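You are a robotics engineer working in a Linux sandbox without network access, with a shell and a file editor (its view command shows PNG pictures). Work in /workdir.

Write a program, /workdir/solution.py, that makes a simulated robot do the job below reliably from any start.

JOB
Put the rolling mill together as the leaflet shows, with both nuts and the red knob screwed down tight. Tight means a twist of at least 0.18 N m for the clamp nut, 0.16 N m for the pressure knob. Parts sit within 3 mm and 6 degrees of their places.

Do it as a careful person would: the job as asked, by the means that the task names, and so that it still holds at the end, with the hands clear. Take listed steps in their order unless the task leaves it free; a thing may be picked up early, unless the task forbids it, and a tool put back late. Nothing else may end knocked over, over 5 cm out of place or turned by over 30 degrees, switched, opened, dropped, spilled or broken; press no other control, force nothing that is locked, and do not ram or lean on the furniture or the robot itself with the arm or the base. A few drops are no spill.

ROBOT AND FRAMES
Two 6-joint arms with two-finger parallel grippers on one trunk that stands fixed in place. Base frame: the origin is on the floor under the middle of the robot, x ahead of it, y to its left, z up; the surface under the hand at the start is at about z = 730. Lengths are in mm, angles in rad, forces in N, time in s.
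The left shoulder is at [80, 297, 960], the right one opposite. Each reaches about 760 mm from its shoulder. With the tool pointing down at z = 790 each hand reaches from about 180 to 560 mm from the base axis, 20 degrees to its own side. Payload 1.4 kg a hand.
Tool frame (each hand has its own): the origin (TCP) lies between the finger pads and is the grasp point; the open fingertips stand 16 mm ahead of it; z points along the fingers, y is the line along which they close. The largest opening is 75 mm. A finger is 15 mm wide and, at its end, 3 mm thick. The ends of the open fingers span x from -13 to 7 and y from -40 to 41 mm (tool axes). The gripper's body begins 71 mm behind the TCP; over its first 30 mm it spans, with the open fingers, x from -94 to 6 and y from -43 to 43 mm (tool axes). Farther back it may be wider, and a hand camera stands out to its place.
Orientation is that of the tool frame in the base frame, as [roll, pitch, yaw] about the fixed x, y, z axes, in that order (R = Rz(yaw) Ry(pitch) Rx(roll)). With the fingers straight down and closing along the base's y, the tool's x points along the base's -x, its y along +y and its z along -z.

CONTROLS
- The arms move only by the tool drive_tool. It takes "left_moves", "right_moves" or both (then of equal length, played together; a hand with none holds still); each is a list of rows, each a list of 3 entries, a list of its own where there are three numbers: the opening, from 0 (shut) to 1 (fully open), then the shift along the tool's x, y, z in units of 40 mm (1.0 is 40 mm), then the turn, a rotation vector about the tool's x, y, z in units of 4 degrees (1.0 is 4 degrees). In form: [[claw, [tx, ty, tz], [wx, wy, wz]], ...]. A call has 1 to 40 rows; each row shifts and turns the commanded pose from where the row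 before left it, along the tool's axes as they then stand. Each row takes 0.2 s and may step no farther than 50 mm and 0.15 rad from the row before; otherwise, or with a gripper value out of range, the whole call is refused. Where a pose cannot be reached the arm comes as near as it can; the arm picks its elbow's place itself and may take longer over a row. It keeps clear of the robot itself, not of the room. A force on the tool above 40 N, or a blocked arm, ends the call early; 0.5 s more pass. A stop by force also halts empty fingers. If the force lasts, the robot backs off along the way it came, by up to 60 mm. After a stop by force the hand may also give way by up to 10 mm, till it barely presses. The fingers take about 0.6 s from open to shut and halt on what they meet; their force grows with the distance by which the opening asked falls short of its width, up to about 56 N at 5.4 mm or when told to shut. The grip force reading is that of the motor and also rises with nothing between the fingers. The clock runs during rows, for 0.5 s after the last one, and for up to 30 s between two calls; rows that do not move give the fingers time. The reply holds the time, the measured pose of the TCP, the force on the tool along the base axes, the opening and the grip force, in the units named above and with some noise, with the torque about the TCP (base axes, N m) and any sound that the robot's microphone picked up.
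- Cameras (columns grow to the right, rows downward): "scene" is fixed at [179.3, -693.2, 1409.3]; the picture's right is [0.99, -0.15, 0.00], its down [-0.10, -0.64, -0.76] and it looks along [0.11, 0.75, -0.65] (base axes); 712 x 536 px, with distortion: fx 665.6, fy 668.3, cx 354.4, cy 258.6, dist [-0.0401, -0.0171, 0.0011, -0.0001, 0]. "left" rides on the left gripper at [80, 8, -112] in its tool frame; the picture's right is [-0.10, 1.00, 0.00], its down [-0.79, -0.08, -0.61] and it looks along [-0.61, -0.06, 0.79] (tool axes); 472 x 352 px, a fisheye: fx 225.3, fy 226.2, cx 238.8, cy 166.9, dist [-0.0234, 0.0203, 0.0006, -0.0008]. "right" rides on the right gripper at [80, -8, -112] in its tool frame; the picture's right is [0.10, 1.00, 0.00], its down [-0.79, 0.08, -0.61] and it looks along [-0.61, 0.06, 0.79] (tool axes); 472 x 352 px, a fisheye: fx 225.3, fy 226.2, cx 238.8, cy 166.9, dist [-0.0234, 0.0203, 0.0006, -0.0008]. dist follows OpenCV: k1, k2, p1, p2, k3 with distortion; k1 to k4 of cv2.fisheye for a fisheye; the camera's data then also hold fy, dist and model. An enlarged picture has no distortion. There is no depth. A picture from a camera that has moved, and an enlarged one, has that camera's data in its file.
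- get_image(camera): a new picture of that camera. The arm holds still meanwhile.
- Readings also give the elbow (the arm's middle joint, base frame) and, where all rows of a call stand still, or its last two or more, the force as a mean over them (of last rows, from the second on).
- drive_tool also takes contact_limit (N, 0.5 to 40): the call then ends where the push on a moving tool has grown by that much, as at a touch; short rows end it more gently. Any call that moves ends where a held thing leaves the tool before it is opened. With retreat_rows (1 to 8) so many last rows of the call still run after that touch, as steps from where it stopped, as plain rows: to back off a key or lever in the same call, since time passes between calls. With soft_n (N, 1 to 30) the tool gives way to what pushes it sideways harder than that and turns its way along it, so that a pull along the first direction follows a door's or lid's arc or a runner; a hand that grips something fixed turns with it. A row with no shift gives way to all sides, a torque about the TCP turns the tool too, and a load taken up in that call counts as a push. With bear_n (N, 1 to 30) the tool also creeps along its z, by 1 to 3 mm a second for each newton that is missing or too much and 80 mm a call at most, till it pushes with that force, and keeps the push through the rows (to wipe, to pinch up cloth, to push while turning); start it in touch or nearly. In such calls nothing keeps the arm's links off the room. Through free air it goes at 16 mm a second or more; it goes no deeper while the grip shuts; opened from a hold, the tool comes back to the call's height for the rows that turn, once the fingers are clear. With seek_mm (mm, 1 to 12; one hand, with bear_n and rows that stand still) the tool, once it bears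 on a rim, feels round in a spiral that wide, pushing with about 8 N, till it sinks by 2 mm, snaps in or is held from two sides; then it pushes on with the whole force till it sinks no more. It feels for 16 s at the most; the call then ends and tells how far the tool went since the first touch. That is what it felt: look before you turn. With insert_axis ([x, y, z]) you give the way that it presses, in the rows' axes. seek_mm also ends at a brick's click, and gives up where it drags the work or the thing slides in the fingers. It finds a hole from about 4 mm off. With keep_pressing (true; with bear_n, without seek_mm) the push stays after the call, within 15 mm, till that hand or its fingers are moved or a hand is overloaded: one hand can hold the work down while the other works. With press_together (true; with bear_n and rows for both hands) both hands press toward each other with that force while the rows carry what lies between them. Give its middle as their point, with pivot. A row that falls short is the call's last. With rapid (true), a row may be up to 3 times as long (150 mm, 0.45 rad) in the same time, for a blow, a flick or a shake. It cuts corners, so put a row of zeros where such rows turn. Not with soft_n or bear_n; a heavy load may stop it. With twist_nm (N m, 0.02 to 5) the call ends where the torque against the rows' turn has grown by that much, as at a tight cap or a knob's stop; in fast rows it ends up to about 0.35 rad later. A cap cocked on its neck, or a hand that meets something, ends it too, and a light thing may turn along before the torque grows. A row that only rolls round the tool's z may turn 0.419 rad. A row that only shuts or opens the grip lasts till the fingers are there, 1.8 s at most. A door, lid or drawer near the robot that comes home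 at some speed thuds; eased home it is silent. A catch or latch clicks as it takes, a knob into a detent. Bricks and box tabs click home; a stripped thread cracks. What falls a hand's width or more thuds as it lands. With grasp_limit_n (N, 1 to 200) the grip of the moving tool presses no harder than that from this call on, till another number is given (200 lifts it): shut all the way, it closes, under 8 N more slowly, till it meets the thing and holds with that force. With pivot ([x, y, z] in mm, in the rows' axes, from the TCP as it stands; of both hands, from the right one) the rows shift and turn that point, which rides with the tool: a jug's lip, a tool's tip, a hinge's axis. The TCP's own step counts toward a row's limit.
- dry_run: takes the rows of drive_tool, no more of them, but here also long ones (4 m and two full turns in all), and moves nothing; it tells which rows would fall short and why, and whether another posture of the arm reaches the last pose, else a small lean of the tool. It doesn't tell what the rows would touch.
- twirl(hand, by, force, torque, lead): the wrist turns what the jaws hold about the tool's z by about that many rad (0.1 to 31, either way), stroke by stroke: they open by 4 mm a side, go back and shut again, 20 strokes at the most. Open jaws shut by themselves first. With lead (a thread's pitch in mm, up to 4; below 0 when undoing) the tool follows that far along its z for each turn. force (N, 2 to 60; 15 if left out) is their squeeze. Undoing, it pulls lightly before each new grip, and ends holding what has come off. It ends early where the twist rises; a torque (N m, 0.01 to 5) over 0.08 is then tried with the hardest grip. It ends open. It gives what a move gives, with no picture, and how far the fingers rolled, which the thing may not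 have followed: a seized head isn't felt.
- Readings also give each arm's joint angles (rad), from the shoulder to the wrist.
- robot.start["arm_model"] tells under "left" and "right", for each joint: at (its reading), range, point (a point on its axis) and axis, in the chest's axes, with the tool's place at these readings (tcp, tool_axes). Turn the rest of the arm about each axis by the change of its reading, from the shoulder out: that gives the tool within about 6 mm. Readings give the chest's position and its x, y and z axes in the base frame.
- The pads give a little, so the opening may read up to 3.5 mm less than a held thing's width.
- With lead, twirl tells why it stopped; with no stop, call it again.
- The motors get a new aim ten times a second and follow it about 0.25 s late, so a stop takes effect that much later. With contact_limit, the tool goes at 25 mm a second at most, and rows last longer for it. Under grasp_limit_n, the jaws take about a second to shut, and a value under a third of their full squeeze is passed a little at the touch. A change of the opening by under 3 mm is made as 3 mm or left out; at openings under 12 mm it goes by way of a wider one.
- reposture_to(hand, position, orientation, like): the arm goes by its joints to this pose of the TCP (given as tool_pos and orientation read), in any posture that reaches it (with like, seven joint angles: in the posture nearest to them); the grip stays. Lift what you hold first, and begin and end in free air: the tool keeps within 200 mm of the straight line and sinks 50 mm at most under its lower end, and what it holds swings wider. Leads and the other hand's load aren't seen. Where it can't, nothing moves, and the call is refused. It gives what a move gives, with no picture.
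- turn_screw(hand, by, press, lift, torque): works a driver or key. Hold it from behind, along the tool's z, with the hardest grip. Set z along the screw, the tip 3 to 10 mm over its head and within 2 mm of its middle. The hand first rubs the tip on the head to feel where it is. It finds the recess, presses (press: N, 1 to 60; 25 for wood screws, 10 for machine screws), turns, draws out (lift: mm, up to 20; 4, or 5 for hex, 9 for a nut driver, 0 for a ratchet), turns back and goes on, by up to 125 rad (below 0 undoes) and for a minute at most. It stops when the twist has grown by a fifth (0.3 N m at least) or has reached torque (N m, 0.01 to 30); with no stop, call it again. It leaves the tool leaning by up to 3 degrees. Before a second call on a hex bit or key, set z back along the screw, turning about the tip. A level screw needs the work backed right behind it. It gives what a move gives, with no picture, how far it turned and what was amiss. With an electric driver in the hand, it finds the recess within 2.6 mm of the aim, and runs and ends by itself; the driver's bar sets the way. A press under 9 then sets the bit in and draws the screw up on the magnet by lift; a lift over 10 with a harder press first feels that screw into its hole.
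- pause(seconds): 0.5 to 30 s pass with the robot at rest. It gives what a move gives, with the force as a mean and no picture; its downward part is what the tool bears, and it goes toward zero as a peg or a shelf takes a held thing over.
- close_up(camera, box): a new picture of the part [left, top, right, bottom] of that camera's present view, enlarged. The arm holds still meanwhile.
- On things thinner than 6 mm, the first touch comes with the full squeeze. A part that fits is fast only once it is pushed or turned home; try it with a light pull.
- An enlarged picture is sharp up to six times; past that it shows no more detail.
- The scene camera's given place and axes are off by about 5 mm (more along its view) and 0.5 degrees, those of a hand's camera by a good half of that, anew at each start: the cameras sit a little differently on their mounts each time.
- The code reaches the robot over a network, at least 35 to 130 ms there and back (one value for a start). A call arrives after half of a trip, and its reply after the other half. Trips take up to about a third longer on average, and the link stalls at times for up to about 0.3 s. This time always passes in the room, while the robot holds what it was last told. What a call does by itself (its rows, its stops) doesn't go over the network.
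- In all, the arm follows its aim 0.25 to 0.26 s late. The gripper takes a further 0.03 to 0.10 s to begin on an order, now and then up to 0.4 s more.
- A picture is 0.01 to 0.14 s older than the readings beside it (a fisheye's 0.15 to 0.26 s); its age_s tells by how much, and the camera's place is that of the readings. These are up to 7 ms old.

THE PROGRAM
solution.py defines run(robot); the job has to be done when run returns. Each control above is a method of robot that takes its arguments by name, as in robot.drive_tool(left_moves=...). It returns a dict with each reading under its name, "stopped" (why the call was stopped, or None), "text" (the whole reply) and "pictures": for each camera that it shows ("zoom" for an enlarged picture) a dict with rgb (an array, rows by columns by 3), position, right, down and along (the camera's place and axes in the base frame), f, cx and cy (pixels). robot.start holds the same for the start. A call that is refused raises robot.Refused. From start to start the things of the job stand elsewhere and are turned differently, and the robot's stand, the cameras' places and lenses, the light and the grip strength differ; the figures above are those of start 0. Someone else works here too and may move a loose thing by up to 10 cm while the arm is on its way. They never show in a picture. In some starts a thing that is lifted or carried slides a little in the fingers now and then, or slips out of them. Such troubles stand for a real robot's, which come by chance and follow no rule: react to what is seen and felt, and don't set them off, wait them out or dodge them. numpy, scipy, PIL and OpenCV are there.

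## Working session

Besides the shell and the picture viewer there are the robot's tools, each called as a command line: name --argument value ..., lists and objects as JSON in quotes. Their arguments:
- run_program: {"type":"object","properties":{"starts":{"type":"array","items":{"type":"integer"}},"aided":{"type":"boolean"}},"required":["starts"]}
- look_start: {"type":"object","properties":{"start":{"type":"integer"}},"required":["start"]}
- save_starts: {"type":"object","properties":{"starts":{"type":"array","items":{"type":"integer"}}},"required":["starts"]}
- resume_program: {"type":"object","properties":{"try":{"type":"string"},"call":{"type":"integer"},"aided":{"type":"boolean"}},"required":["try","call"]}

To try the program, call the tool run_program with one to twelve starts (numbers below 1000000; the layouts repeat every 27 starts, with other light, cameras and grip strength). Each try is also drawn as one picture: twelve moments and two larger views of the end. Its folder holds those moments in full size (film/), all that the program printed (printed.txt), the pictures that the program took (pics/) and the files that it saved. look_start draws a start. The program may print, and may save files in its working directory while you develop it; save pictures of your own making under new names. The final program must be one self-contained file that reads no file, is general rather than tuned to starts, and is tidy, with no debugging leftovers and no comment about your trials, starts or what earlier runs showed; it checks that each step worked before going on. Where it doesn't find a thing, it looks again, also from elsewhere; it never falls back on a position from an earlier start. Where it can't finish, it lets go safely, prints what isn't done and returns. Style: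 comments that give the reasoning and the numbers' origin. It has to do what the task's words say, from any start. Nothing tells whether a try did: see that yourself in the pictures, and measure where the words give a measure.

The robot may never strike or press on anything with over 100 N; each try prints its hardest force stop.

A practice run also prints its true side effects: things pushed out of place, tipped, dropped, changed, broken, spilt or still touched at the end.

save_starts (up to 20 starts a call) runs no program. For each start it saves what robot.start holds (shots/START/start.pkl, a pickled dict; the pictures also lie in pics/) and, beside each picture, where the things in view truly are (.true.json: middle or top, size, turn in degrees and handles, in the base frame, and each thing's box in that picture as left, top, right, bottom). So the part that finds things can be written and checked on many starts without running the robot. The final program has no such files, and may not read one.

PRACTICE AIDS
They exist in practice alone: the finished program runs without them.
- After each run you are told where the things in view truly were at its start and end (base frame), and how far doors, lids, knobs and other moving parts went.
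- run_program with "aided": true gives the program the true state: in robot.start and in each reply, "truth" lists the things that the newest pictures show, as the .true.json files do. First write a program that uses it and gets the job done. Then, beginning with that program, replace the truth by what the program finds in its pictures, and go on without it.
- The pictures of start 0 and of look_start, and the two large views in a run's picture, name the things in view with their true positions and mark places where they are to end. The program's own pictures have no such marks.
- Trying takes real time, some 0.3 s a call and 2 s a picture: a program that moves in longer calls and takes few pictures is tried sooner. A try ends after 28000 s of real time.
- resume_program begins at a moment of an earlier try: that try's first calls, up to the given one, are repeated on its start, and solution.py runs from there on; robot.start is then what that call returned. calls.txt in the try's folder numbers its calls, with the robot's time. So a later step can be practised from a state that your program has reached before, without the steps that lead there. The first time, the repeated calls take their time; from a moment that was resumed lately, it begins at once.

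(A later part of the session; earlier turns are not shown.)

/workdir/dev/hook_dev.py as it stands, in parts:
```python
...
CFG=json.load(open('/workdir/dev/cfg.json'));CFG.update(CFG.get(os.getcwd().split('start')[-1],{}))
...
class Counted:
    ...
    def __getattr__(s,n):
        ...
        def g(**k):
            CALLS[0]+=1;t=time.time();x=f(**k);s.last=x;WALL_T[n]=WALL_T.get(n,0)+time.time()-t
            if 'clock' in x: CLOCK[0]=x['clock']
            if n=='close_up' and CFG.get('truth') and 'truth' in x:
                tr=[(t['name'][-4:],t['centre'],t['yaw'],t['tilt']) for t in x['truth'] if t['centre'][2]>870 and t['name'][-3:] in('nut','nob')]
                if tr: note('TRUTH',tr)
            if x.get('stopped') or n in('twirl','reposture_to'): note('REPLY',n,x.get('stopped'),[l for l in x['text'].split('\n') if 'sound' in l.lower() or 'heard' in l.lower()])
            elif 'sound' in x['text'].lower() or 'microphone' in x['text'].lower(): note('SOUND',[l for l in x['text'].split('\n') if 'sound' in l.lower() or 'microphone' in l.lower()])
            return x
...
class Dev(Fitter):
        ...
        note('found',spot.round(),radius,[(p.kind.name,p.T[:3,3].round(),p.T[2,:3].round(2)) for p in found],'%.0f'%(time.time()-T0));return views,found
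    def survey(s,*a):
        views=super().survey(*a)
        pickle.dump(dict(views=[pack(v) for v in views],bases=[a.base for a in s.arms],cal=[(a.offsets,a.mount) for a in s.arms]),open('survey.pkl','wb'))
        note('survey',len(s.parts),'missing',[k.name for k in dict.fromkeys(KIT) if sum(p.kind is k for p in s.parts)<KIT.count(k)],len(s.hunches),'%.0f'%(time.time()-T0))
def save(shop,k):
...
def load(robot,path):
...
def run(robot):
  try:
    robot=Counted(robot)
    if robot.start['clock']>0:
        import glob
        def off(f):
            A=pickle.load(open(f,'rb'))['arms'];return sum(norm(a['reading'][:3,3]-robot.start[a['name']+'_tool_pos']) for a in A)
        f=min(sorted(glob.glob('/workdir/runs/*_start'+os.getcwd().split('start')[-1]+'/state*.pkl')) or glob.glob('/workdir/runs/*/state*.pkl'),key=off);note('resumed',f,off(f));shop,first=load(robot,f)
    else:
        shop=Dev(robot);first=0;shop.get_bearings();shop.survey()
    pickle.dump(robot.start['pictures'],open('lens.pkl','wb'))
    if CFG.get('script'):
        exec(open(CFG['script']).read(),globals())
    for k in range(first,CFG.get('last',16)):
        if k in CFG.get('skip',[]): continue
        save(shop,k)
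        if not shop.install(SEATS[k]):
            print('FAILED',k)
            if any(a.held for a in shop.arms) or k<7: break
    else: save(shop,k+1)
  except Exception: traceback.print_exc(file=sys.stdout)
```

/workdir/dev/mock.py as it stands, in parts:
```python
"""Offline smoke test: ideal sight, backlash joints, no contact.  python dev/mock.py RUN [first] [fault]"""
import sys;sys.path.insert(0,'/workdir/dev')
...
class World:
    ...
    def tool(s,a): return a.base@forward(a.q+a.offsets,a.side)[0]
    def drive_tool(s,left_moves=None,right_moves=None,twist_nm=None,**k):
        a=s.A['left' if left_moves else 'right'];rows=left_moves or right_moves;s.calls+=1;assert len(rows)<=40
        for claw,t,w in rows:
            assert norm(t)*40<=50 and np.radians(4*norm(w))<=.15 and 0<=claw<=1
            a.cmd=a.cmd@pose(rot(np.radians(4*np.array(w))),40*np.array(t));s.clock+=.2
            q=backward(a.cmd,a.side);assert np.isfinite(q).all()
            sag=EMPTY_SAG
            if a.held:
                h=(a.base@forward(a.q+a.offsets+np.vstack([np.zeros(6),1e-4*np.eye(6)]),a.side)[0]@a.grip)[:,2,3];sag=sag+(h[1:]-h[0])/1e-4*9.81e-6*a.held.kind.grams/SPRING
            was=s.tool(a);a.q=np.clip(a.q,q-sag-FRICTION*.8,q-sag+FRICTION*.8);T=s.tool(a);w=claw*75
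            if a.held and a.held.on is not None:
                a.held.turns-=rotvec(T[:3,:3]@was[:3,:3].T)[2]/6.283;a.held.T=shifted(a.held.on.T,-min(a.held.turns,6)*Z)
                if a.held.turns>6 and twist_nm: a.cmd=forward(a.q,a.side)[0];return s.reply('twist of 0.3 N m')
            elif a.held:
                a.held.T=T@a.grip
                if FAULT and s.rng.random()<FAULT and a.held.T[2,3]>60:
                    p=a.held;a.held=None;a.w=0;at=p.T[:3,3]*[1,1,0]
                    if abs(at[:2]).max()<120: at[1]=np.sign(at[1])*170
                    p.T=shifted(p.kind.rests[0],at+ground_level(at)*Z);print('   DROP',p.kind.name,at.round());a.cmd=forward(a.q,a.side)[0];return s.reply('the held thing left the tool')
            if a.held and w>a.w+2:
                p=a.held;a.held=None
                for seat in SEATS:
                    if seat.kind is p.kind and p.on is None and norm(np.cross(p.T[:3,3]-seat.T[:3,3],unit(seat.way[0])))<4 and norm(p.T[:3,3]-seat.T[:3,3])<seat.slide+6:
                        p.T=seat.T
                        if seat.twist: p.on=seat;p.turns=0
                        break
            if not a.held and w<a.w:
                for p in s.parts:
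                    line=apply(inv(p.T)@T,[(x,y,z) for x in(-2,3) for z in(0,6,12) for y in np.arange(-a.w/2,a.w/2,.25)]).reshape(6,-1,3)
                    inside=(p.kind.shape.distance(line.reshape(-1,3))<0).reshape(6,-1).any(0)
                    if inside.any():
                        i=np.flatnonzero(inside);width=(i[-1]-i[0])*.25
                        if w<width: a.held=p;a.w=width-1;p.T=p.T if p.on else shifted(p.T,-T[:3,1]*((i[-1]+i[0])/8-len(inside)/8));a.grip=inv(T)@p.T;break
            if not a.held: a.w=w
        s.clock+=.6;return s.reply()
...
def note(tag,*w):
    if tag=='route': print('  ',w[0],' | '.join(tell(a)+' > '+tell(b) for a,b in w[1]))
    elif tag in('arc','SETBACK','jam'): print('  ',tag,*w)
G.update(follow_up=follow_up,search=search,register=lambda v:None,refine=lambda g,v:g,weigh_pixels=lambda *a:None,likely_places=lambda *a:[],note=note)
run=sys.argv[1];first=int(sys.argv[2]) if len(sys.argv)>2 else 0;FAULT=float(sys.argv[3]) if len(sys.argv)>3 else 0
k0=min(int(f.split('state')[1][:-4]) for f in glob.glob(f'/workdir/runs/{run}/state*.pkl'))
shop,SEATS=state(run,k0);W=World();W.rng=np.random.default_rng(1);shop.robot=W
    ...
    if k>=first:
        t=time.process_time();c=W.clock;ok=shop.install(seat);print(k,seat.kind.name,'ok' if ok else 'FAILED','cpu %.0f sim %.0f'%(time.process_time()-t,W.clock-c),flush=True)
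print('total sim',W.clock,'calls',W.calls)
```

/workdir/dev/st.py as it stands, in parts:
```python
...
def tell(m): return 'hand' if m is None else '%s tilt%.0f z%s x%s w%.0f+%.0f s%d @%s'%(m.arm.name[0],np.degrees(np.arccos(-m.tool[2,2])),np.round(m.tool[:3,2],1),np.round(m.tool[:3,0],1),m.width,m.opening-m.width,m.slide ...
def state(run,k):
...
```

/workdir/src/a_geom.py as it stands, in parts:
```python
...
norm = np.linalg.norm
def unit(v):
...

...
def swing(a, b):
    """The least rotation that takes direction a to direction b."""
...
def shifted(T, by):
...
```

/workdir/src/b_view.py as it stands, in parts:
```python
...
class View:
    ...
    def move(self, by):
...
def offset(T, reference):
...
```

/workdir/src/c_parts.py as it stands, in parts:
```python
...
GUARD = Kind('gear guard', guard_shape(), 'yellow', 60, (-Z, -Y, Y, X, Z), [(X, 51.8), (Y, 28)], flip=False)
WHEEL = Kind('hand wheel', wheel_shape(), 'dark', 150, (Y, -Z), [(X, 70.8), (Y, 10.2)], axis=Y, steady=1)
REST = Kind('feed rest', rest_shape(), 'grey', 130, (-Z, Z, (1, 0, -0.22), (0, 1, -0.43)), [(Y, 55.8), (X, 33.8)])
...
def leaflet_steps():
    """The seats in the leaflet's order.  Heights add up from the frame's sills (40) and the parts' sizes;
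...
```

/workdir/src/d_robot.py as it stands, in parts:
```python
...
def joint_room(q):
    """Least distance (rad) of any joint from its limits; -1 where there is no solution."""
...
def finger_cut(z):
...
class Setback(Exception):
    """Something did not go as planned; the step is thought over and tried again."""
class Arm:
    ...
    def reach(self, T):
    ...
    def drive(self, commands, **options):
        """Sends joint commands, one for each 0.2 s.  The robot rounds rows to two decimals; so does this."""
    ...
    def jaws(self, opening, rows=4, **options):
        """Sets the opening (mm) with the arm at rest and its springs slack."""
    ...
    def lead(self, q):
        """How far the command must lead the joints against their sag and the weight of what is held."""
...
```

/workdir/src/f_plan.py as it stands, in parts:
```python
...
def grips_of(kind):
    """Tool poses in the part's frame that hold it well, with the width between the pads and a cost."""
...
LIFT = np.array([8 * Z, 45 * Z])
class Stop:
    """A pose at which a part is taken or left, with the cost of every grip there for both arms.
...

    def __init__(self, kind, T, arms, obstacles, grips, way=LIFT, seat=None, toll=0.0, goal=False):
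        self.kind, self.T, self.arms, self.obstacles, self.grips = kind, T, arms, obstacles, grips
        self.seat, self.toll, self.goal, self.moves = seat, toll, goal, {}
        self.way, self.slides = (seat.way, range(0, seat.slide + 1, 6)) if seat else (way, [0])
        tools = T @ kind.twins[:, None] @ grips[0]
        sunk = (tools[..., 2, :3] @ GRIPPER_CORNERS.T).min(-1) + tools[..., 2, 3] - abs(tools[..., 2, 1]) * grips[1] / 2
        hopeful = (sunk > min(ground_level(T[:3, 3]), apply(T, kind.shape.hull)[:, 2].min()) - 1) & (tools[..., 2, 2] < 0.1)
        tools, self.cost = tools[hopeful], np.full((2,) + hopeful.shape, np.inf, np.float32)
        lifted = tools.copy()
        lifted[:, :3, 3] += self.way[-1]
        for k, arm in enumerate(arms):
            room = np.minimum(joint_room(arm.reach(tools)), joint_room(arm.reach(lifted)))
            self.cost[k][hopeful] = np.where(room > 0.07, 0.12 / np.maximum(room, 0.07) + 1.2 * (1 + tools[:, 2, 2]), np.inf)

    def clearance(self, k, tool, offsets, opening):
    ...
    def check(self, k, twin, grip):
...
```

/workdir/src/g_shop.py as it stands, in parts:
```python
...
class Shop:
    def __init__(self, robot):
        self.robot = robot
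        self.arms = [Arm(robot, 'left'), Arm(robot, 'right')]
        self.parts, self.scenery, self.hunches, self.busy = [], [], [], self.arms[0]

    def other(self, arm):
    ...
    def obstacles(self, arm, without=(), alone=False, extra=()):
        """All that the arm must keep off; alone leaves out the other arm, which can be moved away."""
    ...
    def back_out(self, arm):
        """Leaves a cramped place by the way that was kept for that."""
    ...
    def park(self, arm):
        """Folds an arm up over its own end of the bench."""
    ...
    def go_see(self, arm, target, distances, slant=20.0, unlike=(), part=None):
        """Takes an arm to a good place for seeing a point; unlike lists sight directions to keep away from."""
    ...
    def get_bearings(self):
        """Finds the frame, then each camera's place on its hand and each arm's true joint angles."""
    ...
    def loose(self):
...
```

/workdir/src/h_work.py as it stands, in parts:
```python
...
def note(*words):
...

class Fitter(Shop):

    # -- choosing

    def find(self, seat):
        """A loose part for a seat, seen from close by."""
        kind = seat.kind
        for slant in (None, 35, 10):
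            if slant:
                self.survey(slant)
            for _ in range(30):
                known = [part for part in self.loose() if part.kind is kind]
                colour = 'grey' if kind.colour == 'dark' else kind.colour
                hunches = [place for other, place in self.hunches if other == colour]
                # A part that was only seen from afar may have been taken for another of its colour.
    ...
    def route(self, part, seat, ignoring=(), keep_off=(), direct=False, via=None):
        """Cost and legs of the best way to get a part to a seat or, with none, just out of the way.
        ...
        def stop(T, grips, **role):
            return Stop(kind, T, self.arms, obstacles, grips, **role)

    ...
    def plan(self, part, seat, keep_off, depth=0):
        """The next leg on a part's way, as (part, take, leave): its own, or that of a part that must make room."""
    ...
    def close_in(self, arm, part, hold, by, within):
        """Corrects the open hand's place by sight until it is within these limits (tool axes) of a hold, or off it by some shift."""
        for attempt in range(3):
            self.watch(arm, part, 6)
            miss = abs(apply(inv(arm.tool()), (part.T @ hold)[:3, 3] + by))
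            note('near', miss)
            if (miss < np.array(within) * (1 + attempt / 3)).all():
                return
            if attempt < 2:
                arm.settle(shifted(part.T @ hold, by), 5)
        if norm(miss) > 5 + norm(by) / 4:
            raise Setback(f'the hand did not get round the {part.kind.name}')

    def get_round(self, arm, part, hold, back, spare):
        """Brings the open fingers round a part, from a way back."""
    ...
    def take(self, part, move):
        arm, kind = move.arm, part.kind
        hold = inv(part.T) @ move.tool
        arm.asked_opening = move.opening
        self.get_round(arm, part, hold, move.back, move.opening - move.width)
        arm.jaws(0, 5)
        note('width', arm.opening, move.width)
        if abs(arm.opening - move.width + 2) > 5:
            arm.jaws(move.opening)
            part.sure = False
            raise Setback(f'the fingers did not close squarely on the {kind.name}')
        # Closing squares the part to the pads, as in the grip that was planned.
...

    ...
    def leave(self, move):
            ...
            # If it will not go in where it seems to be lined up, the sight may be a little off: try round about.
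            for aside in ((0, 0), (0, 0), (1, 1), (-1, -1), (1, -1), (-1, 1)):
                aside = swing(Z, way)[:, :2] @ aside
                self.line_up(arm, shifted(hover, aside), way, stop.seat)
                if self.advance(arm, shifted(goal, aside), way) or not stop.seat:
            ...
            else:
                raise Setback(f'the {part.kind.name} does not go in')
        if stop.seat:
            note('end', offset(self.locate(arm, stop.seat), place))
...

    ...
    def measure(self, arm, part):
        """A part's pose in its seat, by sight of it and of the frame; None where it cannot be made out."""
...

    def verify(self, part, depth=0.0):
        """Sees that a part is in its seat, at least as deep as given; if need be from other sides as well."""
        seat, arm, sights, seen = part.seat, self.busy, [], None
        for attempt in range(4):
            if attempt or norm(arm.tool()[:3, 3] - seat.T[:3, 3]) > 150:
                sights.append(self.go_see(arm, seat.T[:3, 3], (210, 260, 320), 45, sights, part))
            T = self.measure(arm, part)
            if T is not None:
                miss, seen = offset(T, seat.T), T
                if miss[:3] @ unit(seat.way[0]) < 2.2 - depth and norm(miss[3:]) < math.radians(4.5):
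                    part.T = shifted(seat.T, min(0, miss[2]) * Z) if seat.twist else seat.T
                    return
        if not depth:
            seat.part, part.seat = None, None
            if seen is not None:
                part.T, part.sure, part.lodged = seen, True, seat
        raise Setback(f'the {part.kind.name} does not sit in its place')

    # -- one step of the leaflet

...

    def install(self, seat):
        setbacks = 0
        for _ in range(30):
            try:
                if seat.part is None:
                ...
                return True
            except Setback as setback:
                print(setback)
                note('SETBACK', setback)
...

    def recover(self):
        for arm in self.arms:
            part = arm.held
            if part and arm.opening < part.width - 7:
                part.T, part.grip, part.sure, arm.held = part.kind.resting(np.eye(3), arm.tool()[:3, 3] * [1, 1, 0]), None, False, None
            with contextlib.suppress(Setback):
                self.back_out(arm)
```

```bash
cd /workdir; python - <<'E'
s=open('src/f_plan.py').read()
s=s.replace("def __init__(self, kind, T, arms, obstacles, grips, way=LIFT,","def __init__(self, kind, T, arms, obstacles, grips, failures, way=LIFT,")
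s=s.replace('''        for k, arm in enumerate(arms):
            room = np.minimum(joint_room(arm.reach(tools)), joint_room(arm.reach(lifted)))
            self.cost[k][hopeful] = np.where(room > 0.07, 0.12 / np.maximum(room, 0.07) + 1.2 * (1 + tools[:, 2, 2]), np.inf)
''','''        cost = 1.2 * (1 + tools[:, 2, 2])
        # A pose within some 20 mm and 0.4 rad of one that has failed is likely to fail as well.
        for failed in failures:
            shift, turn = norm(tools[:, :3, 3] - failed[:3, 3], axis=1), norm(tools[:, :3, :3] - failed[:3, :3], axis=(1, 2))
            cost += 6 * np.exp(-(shift / 20) ** 2 - (turn / 0.4) ** 2 / 2)
        for k, arm in enumerate(arms):
            room = np.minimum(joint_room(arm.reach(tools)), joint_room(arm.reach(lifted)))
            self.cost[k][hopeful] = np.where(room > 0.07, cost + 0.12 / np.maximum(room, 0.07), np.inf)
''')
open('src/f_plan.py','w').write(s)

s=open('src/h_work.py').read()
s=s.replace("Stop(kind, T, self.arms, obstacles, grips, **role)","Stop(kind, T, self.arms, obstacles, grips, self.failures, **role)")
s=s.replace('''class Fitter(Shop):

''','''class Fitter(Shop):
    def __init__(self, robot):
        super().__init__(robot)
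        self.failures = []                        # tool poses at which something went wrong in the present step
        self.busy = self.arms[0]

''')
s=s.replace('''        arm.asked_opening = move.opening
        self.get_round(arm, part, hold, move.back, move.opening - move.width)
        arm.jaws(0, 5)
        note('width', arm.opening, move.width)
        if abs(arm.opening - move.width + 2) > 5:
            arm.jaws(move.opening)
''','''        arm.asked_opening = move.opening
        self.get_round(arm, part, hold, move.back, move.opening - move.width)
        arm.jaws(0, 5)
        note('width', arm.opening, move.width)
        if abs(arm.opening - move.width + 2) > 5:
            self.failures.append(arm.tool())
            arm.jaws(move.opening)
''')
s=s.replace('''        if norm(miss) > 5 + norm(by) / 4:
''','''        if norm(miss) > 5 + norm(by) / 4:
            self.failures.append(part.T @ hold)
''')
s=s.replace('''            for aside in ((0, 0), (0, 0), (1, 1), (-1, -1), (1, -1), (-1, 1)):
                aside = swing(Z, way)[:, :2] @ aside
''','''            for aside in ((0, 0), (0, 0), (1, 1), (-1, -1), (1, -1), (-1, 1)):
                aside = swing(Z, way)[:, :2] @ aside
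''')
s=s.replace('''            else:
                raise Setback(f'the {part.kind.name} does not go in')''','''            else:
                self.failures += [move.tool] * 2
                raise Setback(f'the {part.kind.name} does not go in')''')
a=s.index("    def verify(self");b=s.index("        if not depth:")
s=s[:a]+'''    def verify(self, part, depth=0.0):
        """Sees that a part is in its seat, at least as deep as given; if need be from other sides as well."""
        seat, sights, seen = part.seat, [], None
        for attempt, arm in enumerate([self.busy] * 3 + [self.other(self.busy)]):
            if attempt or norm(arm.tool()[:3, 3] - seat.T[:3, 3]) > 150:
                try:
                    self.park(self.other(arm))
                    sights.append(self.go_see(arm, seat.T[:3, 3], (210, 260, 320), 45, sights, part))
                except Setback:
                    continue
            T = self.measure(arm, part)
            if T is not None:
                miss, seen = offset(T, seat.T), T
                # The job allows 3 mm and 6 degrees; the rest is for the error of the sight.
                if max(miss[:3] @ unit(seat.way[0]) + depth, norm(np.cross(miss[:3], unit(seat.way[0]))) - 1) < 2.2 \\
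                        and norm(miss[3:]) < math.radians(4.5):
                    part.T = shifted(seat.T, min(0, miss[2]) * Z) if seat.twist else seat.T
                    return
'''+s[b:]
s=s.replace('''    def install(self, seat):
        setbacks = 0
''','''    def install(self, seat):
        """Fills a seat, and tells whether that was seen to have worked."""
        setbacks, self.failures = 0, []
''')
s=s.replace("            except Setback as setback:\n                print(setback)","            except (Setback, self.robot.Refused) as setback:\n                print(setback)")
a=s.index("    def recover(self):")
s=s[:a]+'''    def recover(self):
        """Finds out whether a hand has lost its part, and gets both hands out into the open."""
        for arm in self.arms:
            with contextlib.suppress(Setback, self.robot.Refused):
                part = arm.held
                if part:
                    arm.drive([arm.q + arm.lead(arm.q)] * 5)
                    if arm.opening < part.width - 7:
                        below = (arm.tool() @ part.grip)[:3, 3] * [1, 1, 0]
                        part.T, part.grip, part.sure, arm.held = shifted(part.kind.rests[0], below), None, False, None
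                self.back_out(arm)

    def clear_hands(self):
        """Sets down what is still held, and folds both arms away."""
        for arm in self.arms:
            for _ in range(3):
                try:
                    if arm.held:
                        self.leave(self.plan(arm.held, None, [])[2])
                    self.park(arm)
                    break
                except (Setback, self.robot.Refused):
                    self.recover()


def run(robot):
    fitter, seats, done = Fitter(robot), leaflet_steps(), []
    try:
        fitter.get_bearings()
        fitter.survey()
        done = list(itertools.takewhile(fitter.install, seats))
        # These only sit loosely on the outside, where the later steps may have shifted them.
        done = [seat for seat in done if seat.kind not in (GUARD, WHEEL, REST) or fitter.install(seat)]
    except (Setback, robot.Refused) as setback:
        print(setback)
    fitter.clear_hands()
    left = [seat.kind.name for seat in seats if seat not in done]
    print('Not done: ' + ', '.join(left) if left else 'The mill is together, and its nuts and knob are tight.')
'''
open('src/h_work.py','w').write(s)
s=open('src/g_shop.py').read()
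s=s.replace("self.parts, self.scenery, self.hunches, self.busy = [], [], [], self.arms[0]","self.parts, self.scenery, self.hunches = [], [], []")
open('src/g_shop.py','w').write(s)

s=open('dev/mock.py').read()
s=s.replace("[(x,y,z) for x in(-2,3) for z in(0,6,12) for y in np.arange(-a.w/2,a.w/2,.25)]).reshape(6,-1,3)","[(x,y,z) for x in(-14,-8,-3,1,5) for z in range(-8,15,2) if x>finger_cut(z)[0] for y in np.arange(-a.w/2,a.w/2,.25)]).reshape(-1,len(np.arange(-a.w/2,a.w/2,.25)),3)").replace(".reshape(6,-1).any(0)",".reshape(len(line),-1).any(0)")
s=s.replace("print('total sim'","for seat in SEATS[9:12]: print(shop.install(seat))\nshop.clear_hands()\nprint('total sim'")
s=s.replace("    if tag=='route'","    if QUIET and tag=='route': return\n    if tag=='route'").replace("run=sys.argv[1];","import os;QUIET=os.environ.get('Q');run=sys.argv[1];")
open('dev/mock.py','w').write(s)

s=open('dev/hook_dev.py').read()
s=s.replace('''    else: save(shop,k+1)
''','''    else:
        save(shop,k+1)
        if k==15: print('final',[shop.install(s) for s in SEATS[9:12] if s.part])
    shop.clear_hands();note('FINISHED',CLOCK[0],time.time()-T0)
''').replace("if any(a.held for a in shop.arms) or k<7: break","if any(a.held for a in shop.arms) or k<7 or CFG.get('strict'): break")
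s=s.replace('''    def survey(s,*a):''','''    def verify(s,part,depth=0.0):
        super().verify(part,depth);sights=[]
        for _ in range(CFG.get('extra_views',0)):
            with contextlib.suppress(Setback): sights.append(s.go_see(s.busy,part.T[:3,3],(210,260,320),40,sights,part));s.measure(s.busy,part)
    def survey(s,*a):''')
s=s.replace("if n=='close_up' and CFG.get('truth') and 'truth' in x:","if n=='close_up' and CFG.get('truth') and 'truth' in x and sys._getframe(3).f_code.co_name=='watch' and sys._getframe(5).f_code.co_name=='screw':")
open('dev/hook_dev.py','w').write(s)
E
(Q=1 OMP_NUM_THREADS=1 timeout 550 python dev/mock.py 020_start20 2>&1 | cut -c1-230 > /tmp/m1.txt &  Q=1 OMP_NUM_THREADS=1 timeout 550 python dev/mock.py 020_start2 0 0.004 2>&1 | cut -c1-230 > /tmp/m2.txt; wait); cat /tmp/m1.txt /tmp/m2.txt
```

```text
0 short bearing block ok cpu 3 sim 58
1 short bearing block ok cpu 5 sim 97
the plain roller does not sit in its place
   SETBACK the plain roller does not sit in its place
the plain roller does not sit in its place
   SETBACK the plain roller does not sit in its place
the plain roller does not sit in its place
   SETBACK the plain roller does not sit in its place
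the plain roller does not sit in its place
   SETBACK the plain roller does not sit in its place
the plain roller does not sit in its place
   SETBACK the plain roller does not sit in its place
the plain roller does not sit in its place
   SETBACK the plain roller does not sit in its place
the plain roller does not sit in its place
   SETBACK the plain roller does not sit in its place
the plain roller does not sit in its place
   SETBACK the plain roller does not sit in its place
2 plain roller FAILED cpu 49 sim 627
no way to take the tall bearing block was found
   SETBACK no way to take the tall bearing block was found
no way to take the tall bearing block was found
   SETBACK no way to take the tall bearing block was found
no way to take the tall bearing block was found
   SETBACK no way to take the tall bearing block was found
no way to take the tall bearing block was found
   SETBACK no way to take the tall bearing block was found
no way to take the tall bearing block was found
   SETBACK no way to take the tall bearing block was found
no way to take the tall bearing block was found
   SETBACK no way to take the tall bearing block was found
no way to take the tall bearing block was found
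   SETBACK no way to take the tall bearing block was found
no way to take the tall bearing block was found
   SETBACK no way to take the tall bearing block was found
3 tall bearing block FAILED cpu 3 sim 16
no way to take the tall bearing block was found
   SETBACK no way to take the tall bearing block was found
no way to take the tall bearing block was found
   SETBACK no way to take the tall bearing block was found
no way to take the tall bearing block was found
   SETBACK no way to take the tall bearing block was found
no way to take the tall bearing block was found
   SETBACK no way to take the tall bearing block was found
no way to take the tall bearing block was found
   SETBACK no way to take the tall bearing block was found
no way to take the tall bearing block was found
   SETBACK no way to take the tall bearing block was found
no way to take the tall bearing block was found
   SETBACK no way to take the tall bearing block was found
no way to take the tall bearing block was found
   SETBACK no way to take the tall bearing block was found
4 tall bearing block FAILED cpu 0 sim 0
no way to take the dimpled roller was found
   SETBACK no way to take the dimpled roller was found
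no way to take the dimpled roller was found
   SETBACK no way to take the dimpled roller was found
no way to take the dimpled roller was found
   SETBACK no way to take the dimpled roller was found
no way to take the dimpled roller was found
   SETBACK no way to take the dimpled roller was found
no way to take the dimpled roller was found
   SETBACK no way to take the dimpled roller was found
no way to take the dimpled roller was found
   SETBACK no way to take the dimpled roller was found
no way to take the dimpled roller was found
   SETBACK no way to take the dimpled roller was found
no way to take the dimpled roller was found
   SETBACK no way to take the dimpled roller was found
5 dimpled roller FAILED cpu 1 sim 8
6 pressure yoke ok cpu 1 sim 68
no way to take the steel gear was found
   SETBACK no way to take the steel gear was found
no way to take the steel gear was found
   SETBACK no way to take the steel gear was found
no way to take the steel gear was found
   SETBACK no way to take the steel gear was found
no way to take the steel gear was found
   SETBACK no way to take the steel gear was found
no way to take the steel gear was found
   SETBACK no way to take the steel gear was found
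no way to take the steel gear was found
   SETBACK no way to take the steel gear was found
no way to take the steel gear was found
   SETBACK no way to take the steel gear was found
no way to take the steel gear was found
   SETBACK no way to take the steel gear was found
7 steel gear FAILED cpu 2 sim 9
8 steel gear ok cpu 34 sim 86
9 gear guard ok cpu 3 sim 55
no way to take the hand wheel was found
   SETBACK no way to take the hand wheel was found
no way to take the hand wheel was found
   SETBACK no way to take the hand wheel was found
no way to take the hand wheel was found
   SETBACK no way to take the hand wheel was found
no way to take the hand wheel was found
   SETBACK no way to take the hand wheel was found
no way to take the hand wheel was found
   SETBACK no way to take the hand wheel was found
no way to take the hand wheel was found
   SETBACK no way to take the hand wheel was found
no way to take the hand wheel was found
   SETBACK no way to take the hand wheel was found
no way to take the hand wheel was found
   SETBACK no way to take the hand wheel was found
10 hand wheel FAILED cpu 1 sim 12
no way to take the feed rest was found
   SETBACK no way to take the feed rest was found
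no way to take the feed rest was found
   SETBACK no way to take the feed rest was found
no way to take the feed rest was found
   SETBACK no way to take the feed rest was found
no way to take the feed rest was found
   SETBACK no way to take the feed rest was found
no way to take the feed rest was found
   SETBACK no way to take the feed rest was found
no way to take the feed rest was found
   SETBACK no way to take the feed rest was found
no way to take the feed rest was found
   SETBACK no way to take the feed rest was found
no way to take the feed rest was found
   SETBACK no way to take the feed rest was found
11 feed rest FAILED cpu 0 sim 9
12 bridge plate ok cpu 1 sim 57
no way to take the clamp nut was found
   SETBACK no way to take the clamp nut was found
no way to take the clamp nut was found
   SETBACK no way to take the clamp nut was found
no way to take the clamp nut was found
   SETBACK no way to take the clamp nut was found
no way to take the clamp nut was found
   SETBACK no way to take the clamp nut was found
no way to take the clamp nut was found
   SETBACK no way to take the clamp nut was found
no way to take the clamp nut was found
   SETBACK no way to take the clamp nut was found
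no way to take the clamp nut was found
   SETBACK no way to take the clamp nut was found
no way to take the clamp nut was found
   SETBACK no way to take the clamp nut was found
13 clamp nut FAILED cpu 5 sim 10
no way to take the clamp nut was found
   SETBACK no way to take the clamp nut was found
no way to take the clamp nut was found
   SETBACK no way to take the clamp nut was found
no way to take the clamp nut was found
   SETBACK no way to take the clamp nut was found
no way to take the clamp nut was found
   SETBACK no way to take the clamp nut was found
no way to take the clamp nut was found
   SETBACK no way to take the clamp nut was found
no way to take the clamp nut was found
   SETBACK no way to take the clamp nut was found
no way to take the clamp nut was found
   SETBACK no way to take the clamp nut was found
no way to take the clamp nut was found
   SETBACK no way to take the clamp nut was found
14 clamp nut FAILED cpu 5 sim 0
   arc left 232 0.0
15 pressure knob ok cpu 4 sim 226
True
no way to take the hand wheel was found
   SETBACK no way to take the hand wheel was found
no way to take the hand wheel was found
   SETBACK no way to take the hand wheel was found
no way to take the hand wheel was found
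   SETBACK no way to take the hand wheel was found
no way to take the hand wheel was found
   SETBACK no way to take the hand wheel was found
no way to take the hand wheel was found
   SETBACK no way to take the hand wheel was found
no way to take the hand wheel was found
   SETBACK no way to take the hand wheel was found
no way to take the hand wheel was found
   SETBACK no way to take the hand wheel was found
no way to take the hand wheel was found
   SETBACK no way to take the hand wheel was found
False
no way to take the feed rest was found
   SETBACK no way to take the feed rest was found
no way to take the feed rest was found
   SETBACK no way to take the feed rest was found
no way to take the feed rest was found
   SETBACK no way to take the feed rest was found
no way to take the feed rest was found
   SETBACK no way to take the feed rest was found
no way to take the feed rest was found
   SETBACK no way to take the feed rest was found
no way to take the feed rest was found
   SETBACK no way to take the feed rest was found
no way to take the feed rest was found
   SETBACK no way to take the feed rest was found
no way to take the feed rest was found
   SETBACK no way to take the feed rest was found
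False
total sim 1354.2000000001383 calls 695
0 short bearing block ok cpu 3 sim 56
1 short bearing block ok cpu 5 sim 102
   DROP plain roller [ -1. 170.   0.]
the left arm was stopped: the held thing left the tool
   SETBACK the left arm was stopped: the held thing left the tool
the plain roller does not sit in its place
   SETBACK the plain roller does not sit in its place
   DROP plain roller [ -8. 170.   0.]
the left arm was stopped: the held thing left the tool
   SETBACK the left arm was stopped: the held thing left the tool
the plain roller does not sit in its place
   SETBACK the plain roller does not sit in its place
the plain roller does not sit in its place
   SETBACK the plain roller does not sit in its place
the plain roller does not sit in its place
   SETBACK the plain roller does not sit in its place
the plain roller does not sit in its place
   SETBACK the plain roller does not sit in its place
   DROP plain roller [ -2. 170.   0.]
the left arm was stopped: the held thing left the tool
   SETBACK the left arm was stopped: the held thing left the tool
2 plain roller FAILED cpu 39 sim 567
3 tall bearing block ok cpu 1 sim 47
4 tall bearing block ok cpu 2 sim 54
the dimpled roller is not where it was
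   SETBACK the dimpled roller is not where it was
no way to take the dimpled roller was found
   SETBACK no way to take the dimpled roller was found
no way to take the dimpled roller was found
   SETBACK no way to take the dimpled roller was found
no way to take the dimpled roller was found
   SETBACK no way to take the dimpled roller was found
no way to take the dimpled roller was found
   SETBACK no way to take the dimpled roller was found
no way to take the dimpled roller was found
   SETBACK no way to take the dimpled roller was found
no way to take the dimpled roller was found
   SETBACK no way to take the dimpled roller was found
no way to take the dimpled roller was found
   SETBACK no way to take the dimpled roller was found
5 dimpled roller FAILED cpu 16 sim 49
6 pressure yoke ok cpu 2 sim 47
7 steel gear ok cpu 5 sim 45
8 steel gear ok cpu 7 sim 49
no way to take the gear guard was found
   SETBACK no way to take the gear guard was found
no way to take the gear guard was found
   SETBACK no way to take the gear guard was found
no way to take the gear guard was found
   SETBACK no way to take the gear guard was found
no way to take the gear guard was found
   SETBACK no way to take the gear guard was found
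no way to take the gear guard was found
   SETBACK no way to take the gear guard was found
no way to take the gear guard was found
   SETBACK no way to take the gear guard was found
no way to take the gear guard was found
   SETBACK no way to take the gear guard was found
no way to take the gear guard was found
   SETBACK no way to take the gear guard was found
9 gear guard FAILED cpu 0 sim 0
no way to take the hand wheel was found
   SETBACK no way to take the hand wheel was found
no way to take the hand wheel was found
   SETBACK no way to take the hand wheel was found
no way to take the hand wheel was found
   SETBACK no way to take the hand wheel was found
no way to take the hand wheel was found
   SETBACK no way to take the hand wheel was found
no way to take the hand wheel was found
   SETBACK no way to take the hand wheel was found
no way to take the hand wheel was found
   SETBACK no way to take the hand wheel was found
no way to take the hand wheel was found
   SETBACK no way to take the hand wheel was found
no way to take the hand wheel was found
   SETBACK no way to take the hand wheel was found
10 hand wheel FAILED cpu 0 sim 15
11 feed rest ok cpu 3 sim 48
no way to take the bridge plate was found
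   SETBACK no way to take the bridge plate was found
no way to take the bridge plate was found
   SETBACK no way to take the bridge plate was found
no way to take the bridge plate was found
   SETBACK no way to take the bridge plate was found
no way to take the bridge plate was found
   SETBACK no way to take the bridge plate was found
no way to take the bridge plate was found
   SETBACK no way to take the bridge plate was found
no way to take the bridge plate was found
   SETBACK no way to take the bridge plate was found
no way to take the bridge plate was found
   SETBACK no way to take the bridge plate was found
no way to take the bridge plate was found
   SETBACK no way to take the bridge plate was found
12 bridge plate FAILED cpu 1 sim 14
   DROP clamp nut [  68. -170.    0.]
the left arm was stopped: the held thing left the tool
   SETBACK the left arm was stopped: the held thing left the tool
no way to take the clamp nut was found
   SETBACK no way to take the clamp nut was found
no way to take the clamp nut was found
   SETBACK no way to take the clamp nut was found
no way to take the clamp nut was found
   SETBACK no way to take the clamp nut was found
no way to take the clamp nut was found
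   SETBACK no way to take the clamp nut was found
no way to take the clamp nut was found
   SETBACK no way to take the clamp nut was found
no way to take the clamp nut was found
   SETBACK no way to take the clamp nut was found
no way to take the clamp nut was found
   SETBACK no way to take the clamp nut was found
13 clamp nut FAILED cpu 6 sim 60
no way to take the clamp nut was found
   SETBACK no way to take the clamp nut was found
no way to take the clamp nut was found
   SETBACK no way to take the clamp nut was found
no way to take the clamp nut was found
   SETBACK no way to take the clamp nut was found
no way to take the clamp nut was found
   SETBACK no way to take the clamp nut was found
no way to take the clamp nut was found
   SETBACK no way to take the clamp nut was found
no way to take the clamp nut was found
   SETBACK no way to take the clamp nut was found
no way to take the clamp nut was found
   SETBACK no way to take the clamp nut was found
no way to take the clamp nut was found
   SETBACK no way to take the clamp nut was found
14 clamp nut FAILED cpu 4 sim 0
   arc left 184 14.999999999999996
15 pressure knob ok cpu 4 sim 237
no way to take the gear guard was found
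   SETBACK no way to take the gear guard was found
no way to take the gear guard was found
   SETBACK no way to take the gear guard was found
no way to take the gear guard was found
   SETBACK no way to take the gear guard was found
no way to take the gear guard was found
   SETBACK no way to take the gear guard was found
no way to take the gear guard was found
   SETBACK no way to take the gear guard was found
no way to take the gear guard was found
   SETBACK no way to take the gear guard was found
no way to take the gear guard was found
   SETBACK no way to take the gear guard was found
no way to take the gear guard was found
   SETBACK no way to take the gear guard was found
False
no way to take the hand wheel was found
   SETBACK no way to take the hand wheel was found
no way to take the hand wheel was found
   SETBACK no way to take the hand wheel was found
no way to take the hand wheel was found
   SETBACK no way to take the hand wheel was found
no way to take the hand wheel was found
   SETBACK no way to take the hand wheel was found
no way to take the hand wheel was found
   SETBACK no way to take the hand wheel was found
no way to take the hand wheel was found
   SETBACK no way to take the hand wheel was found
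no way to take the hand wheel was found
   SETBACK no way to take the hand wheel was found
no way to take the hand wheel was found
   SETBACK no way to take the hand wheel was found
False
True
total sim 1402.2000000001428 calls 737
```

```bash
cd /workdir; python - <<'E'
s=open('dev/mock.py').read()
s=s.replace("flush=True)\n","flush=True)\n        if not ok: sys.exit()\n")
s=s.replace("elif tag in('arc','SETBACK','jam')","elif tag in('arc','jam') or os.environ.get('V') and tag in('measure','end','lined up')")
open('dev/mock.py','w').write(s)
E
V=1 OMP_NUM_THREADS=1 timeout 550 python dev/mock.py 020_start20 2 2>&1 | cut -c1-230 | head -20
```

```text
   plain roller l tilt15 z[ 0.1  0.3 -1. ] x[-0.4 -0.9 -0.3] w34+22 s0 @[-147.  306.   22.] > l tilt33 z[ 0.5 -0.3 -0.8] x[ 0.1  1.  -0.2] w34+16 s12 @[-1.  5. 54.]
   lined up [-0.05  0.01 -0.16 -0.    0.    0.  ] [-0.03 -1.59 -3.54  0.04  0.1  -0.11]
   lined up [ 0.11 -0.14 -0.21 -0.    0.    0.  ] [-0.04 -1.9  -3.47  0.36  0.17 -0.21]
   end [-1.1   1.28  9.89  0.    0.    0.  ]
   measure 0.9 300 [ -8.78  -1.34 -11.07   0.03   0.    -0.01] -15.386530315765999
   measure 0.9 300 [-12.91   2.16 -11.33   0.03   0.    -0.01] -12.879926091803611
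   measure 0.9 300 [ -2.96   8.98 -11.56   0.03   0.    -0.01] -15.400921142553734
   measure 0.9 300 [-13.39   4.04  11.23   0.03   0.    -0.01] 12.22020381193919
the plain roller does not sit in its place
   plain roller l tilt46 z[ 0.7 -0.2 -0.7] x[ 0.2  1.  -0.2] w34+22 s0 @[-18.  10.  68.] > l tilt33 z[ 0.5 -0.3 -0.8] x[ 0.1  1.  -0.2] w34+16 s12 @[-3.  6. 58.]
   lined up [ 0.14 -0.18 -0.01 -0.    0.    0.  ] [-0.01 -1.84 -3.01 -0.32  0.06 -0.19]
   lined up [ 0.07  0.06 -0.19 -0.    0.    0.  ] [-0.16 -2.04 -2.91 -0.35  0.25 -0.2 ]
   end [-0.87  1.25 10.12  0.    0.    0.  ]
   measure 0.9 300 [ -8.79  -1.27 -11.97   0.03   0.    -0.01] -16.21914917026413
   measure 0.9 300 [-13.26   2.35 -11.94   0.03   0.    -0.01] -13.370006958714681
   measure 0.9 300 [-7.15 11.83 -7.95  0.03  0.   -0.01] -10.395646849813355
   measure 0.9 300 [-13.7    4.21  11.68   0.03   0.    -0.01] 12.894333909798766
the plain roller does not sit in its place
   plain roller l tilt46 z[ 0.7 -0.2 -0.7] x[ 0.2  1.  -0.2] w34+22 s0 @[-18.  10.  69.] > l tilt33 z[ 0.5 -0.3 -0.8] x[ 0.1  1.  -0.2] w34+16 s12 @[-3.  6. 58.]
   lined up [ 0.16 -0.05 -0.09 -0.    0.    0.  ] [-0.15 -1.69 -3.37  0.09  0.21 -0.01]
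```

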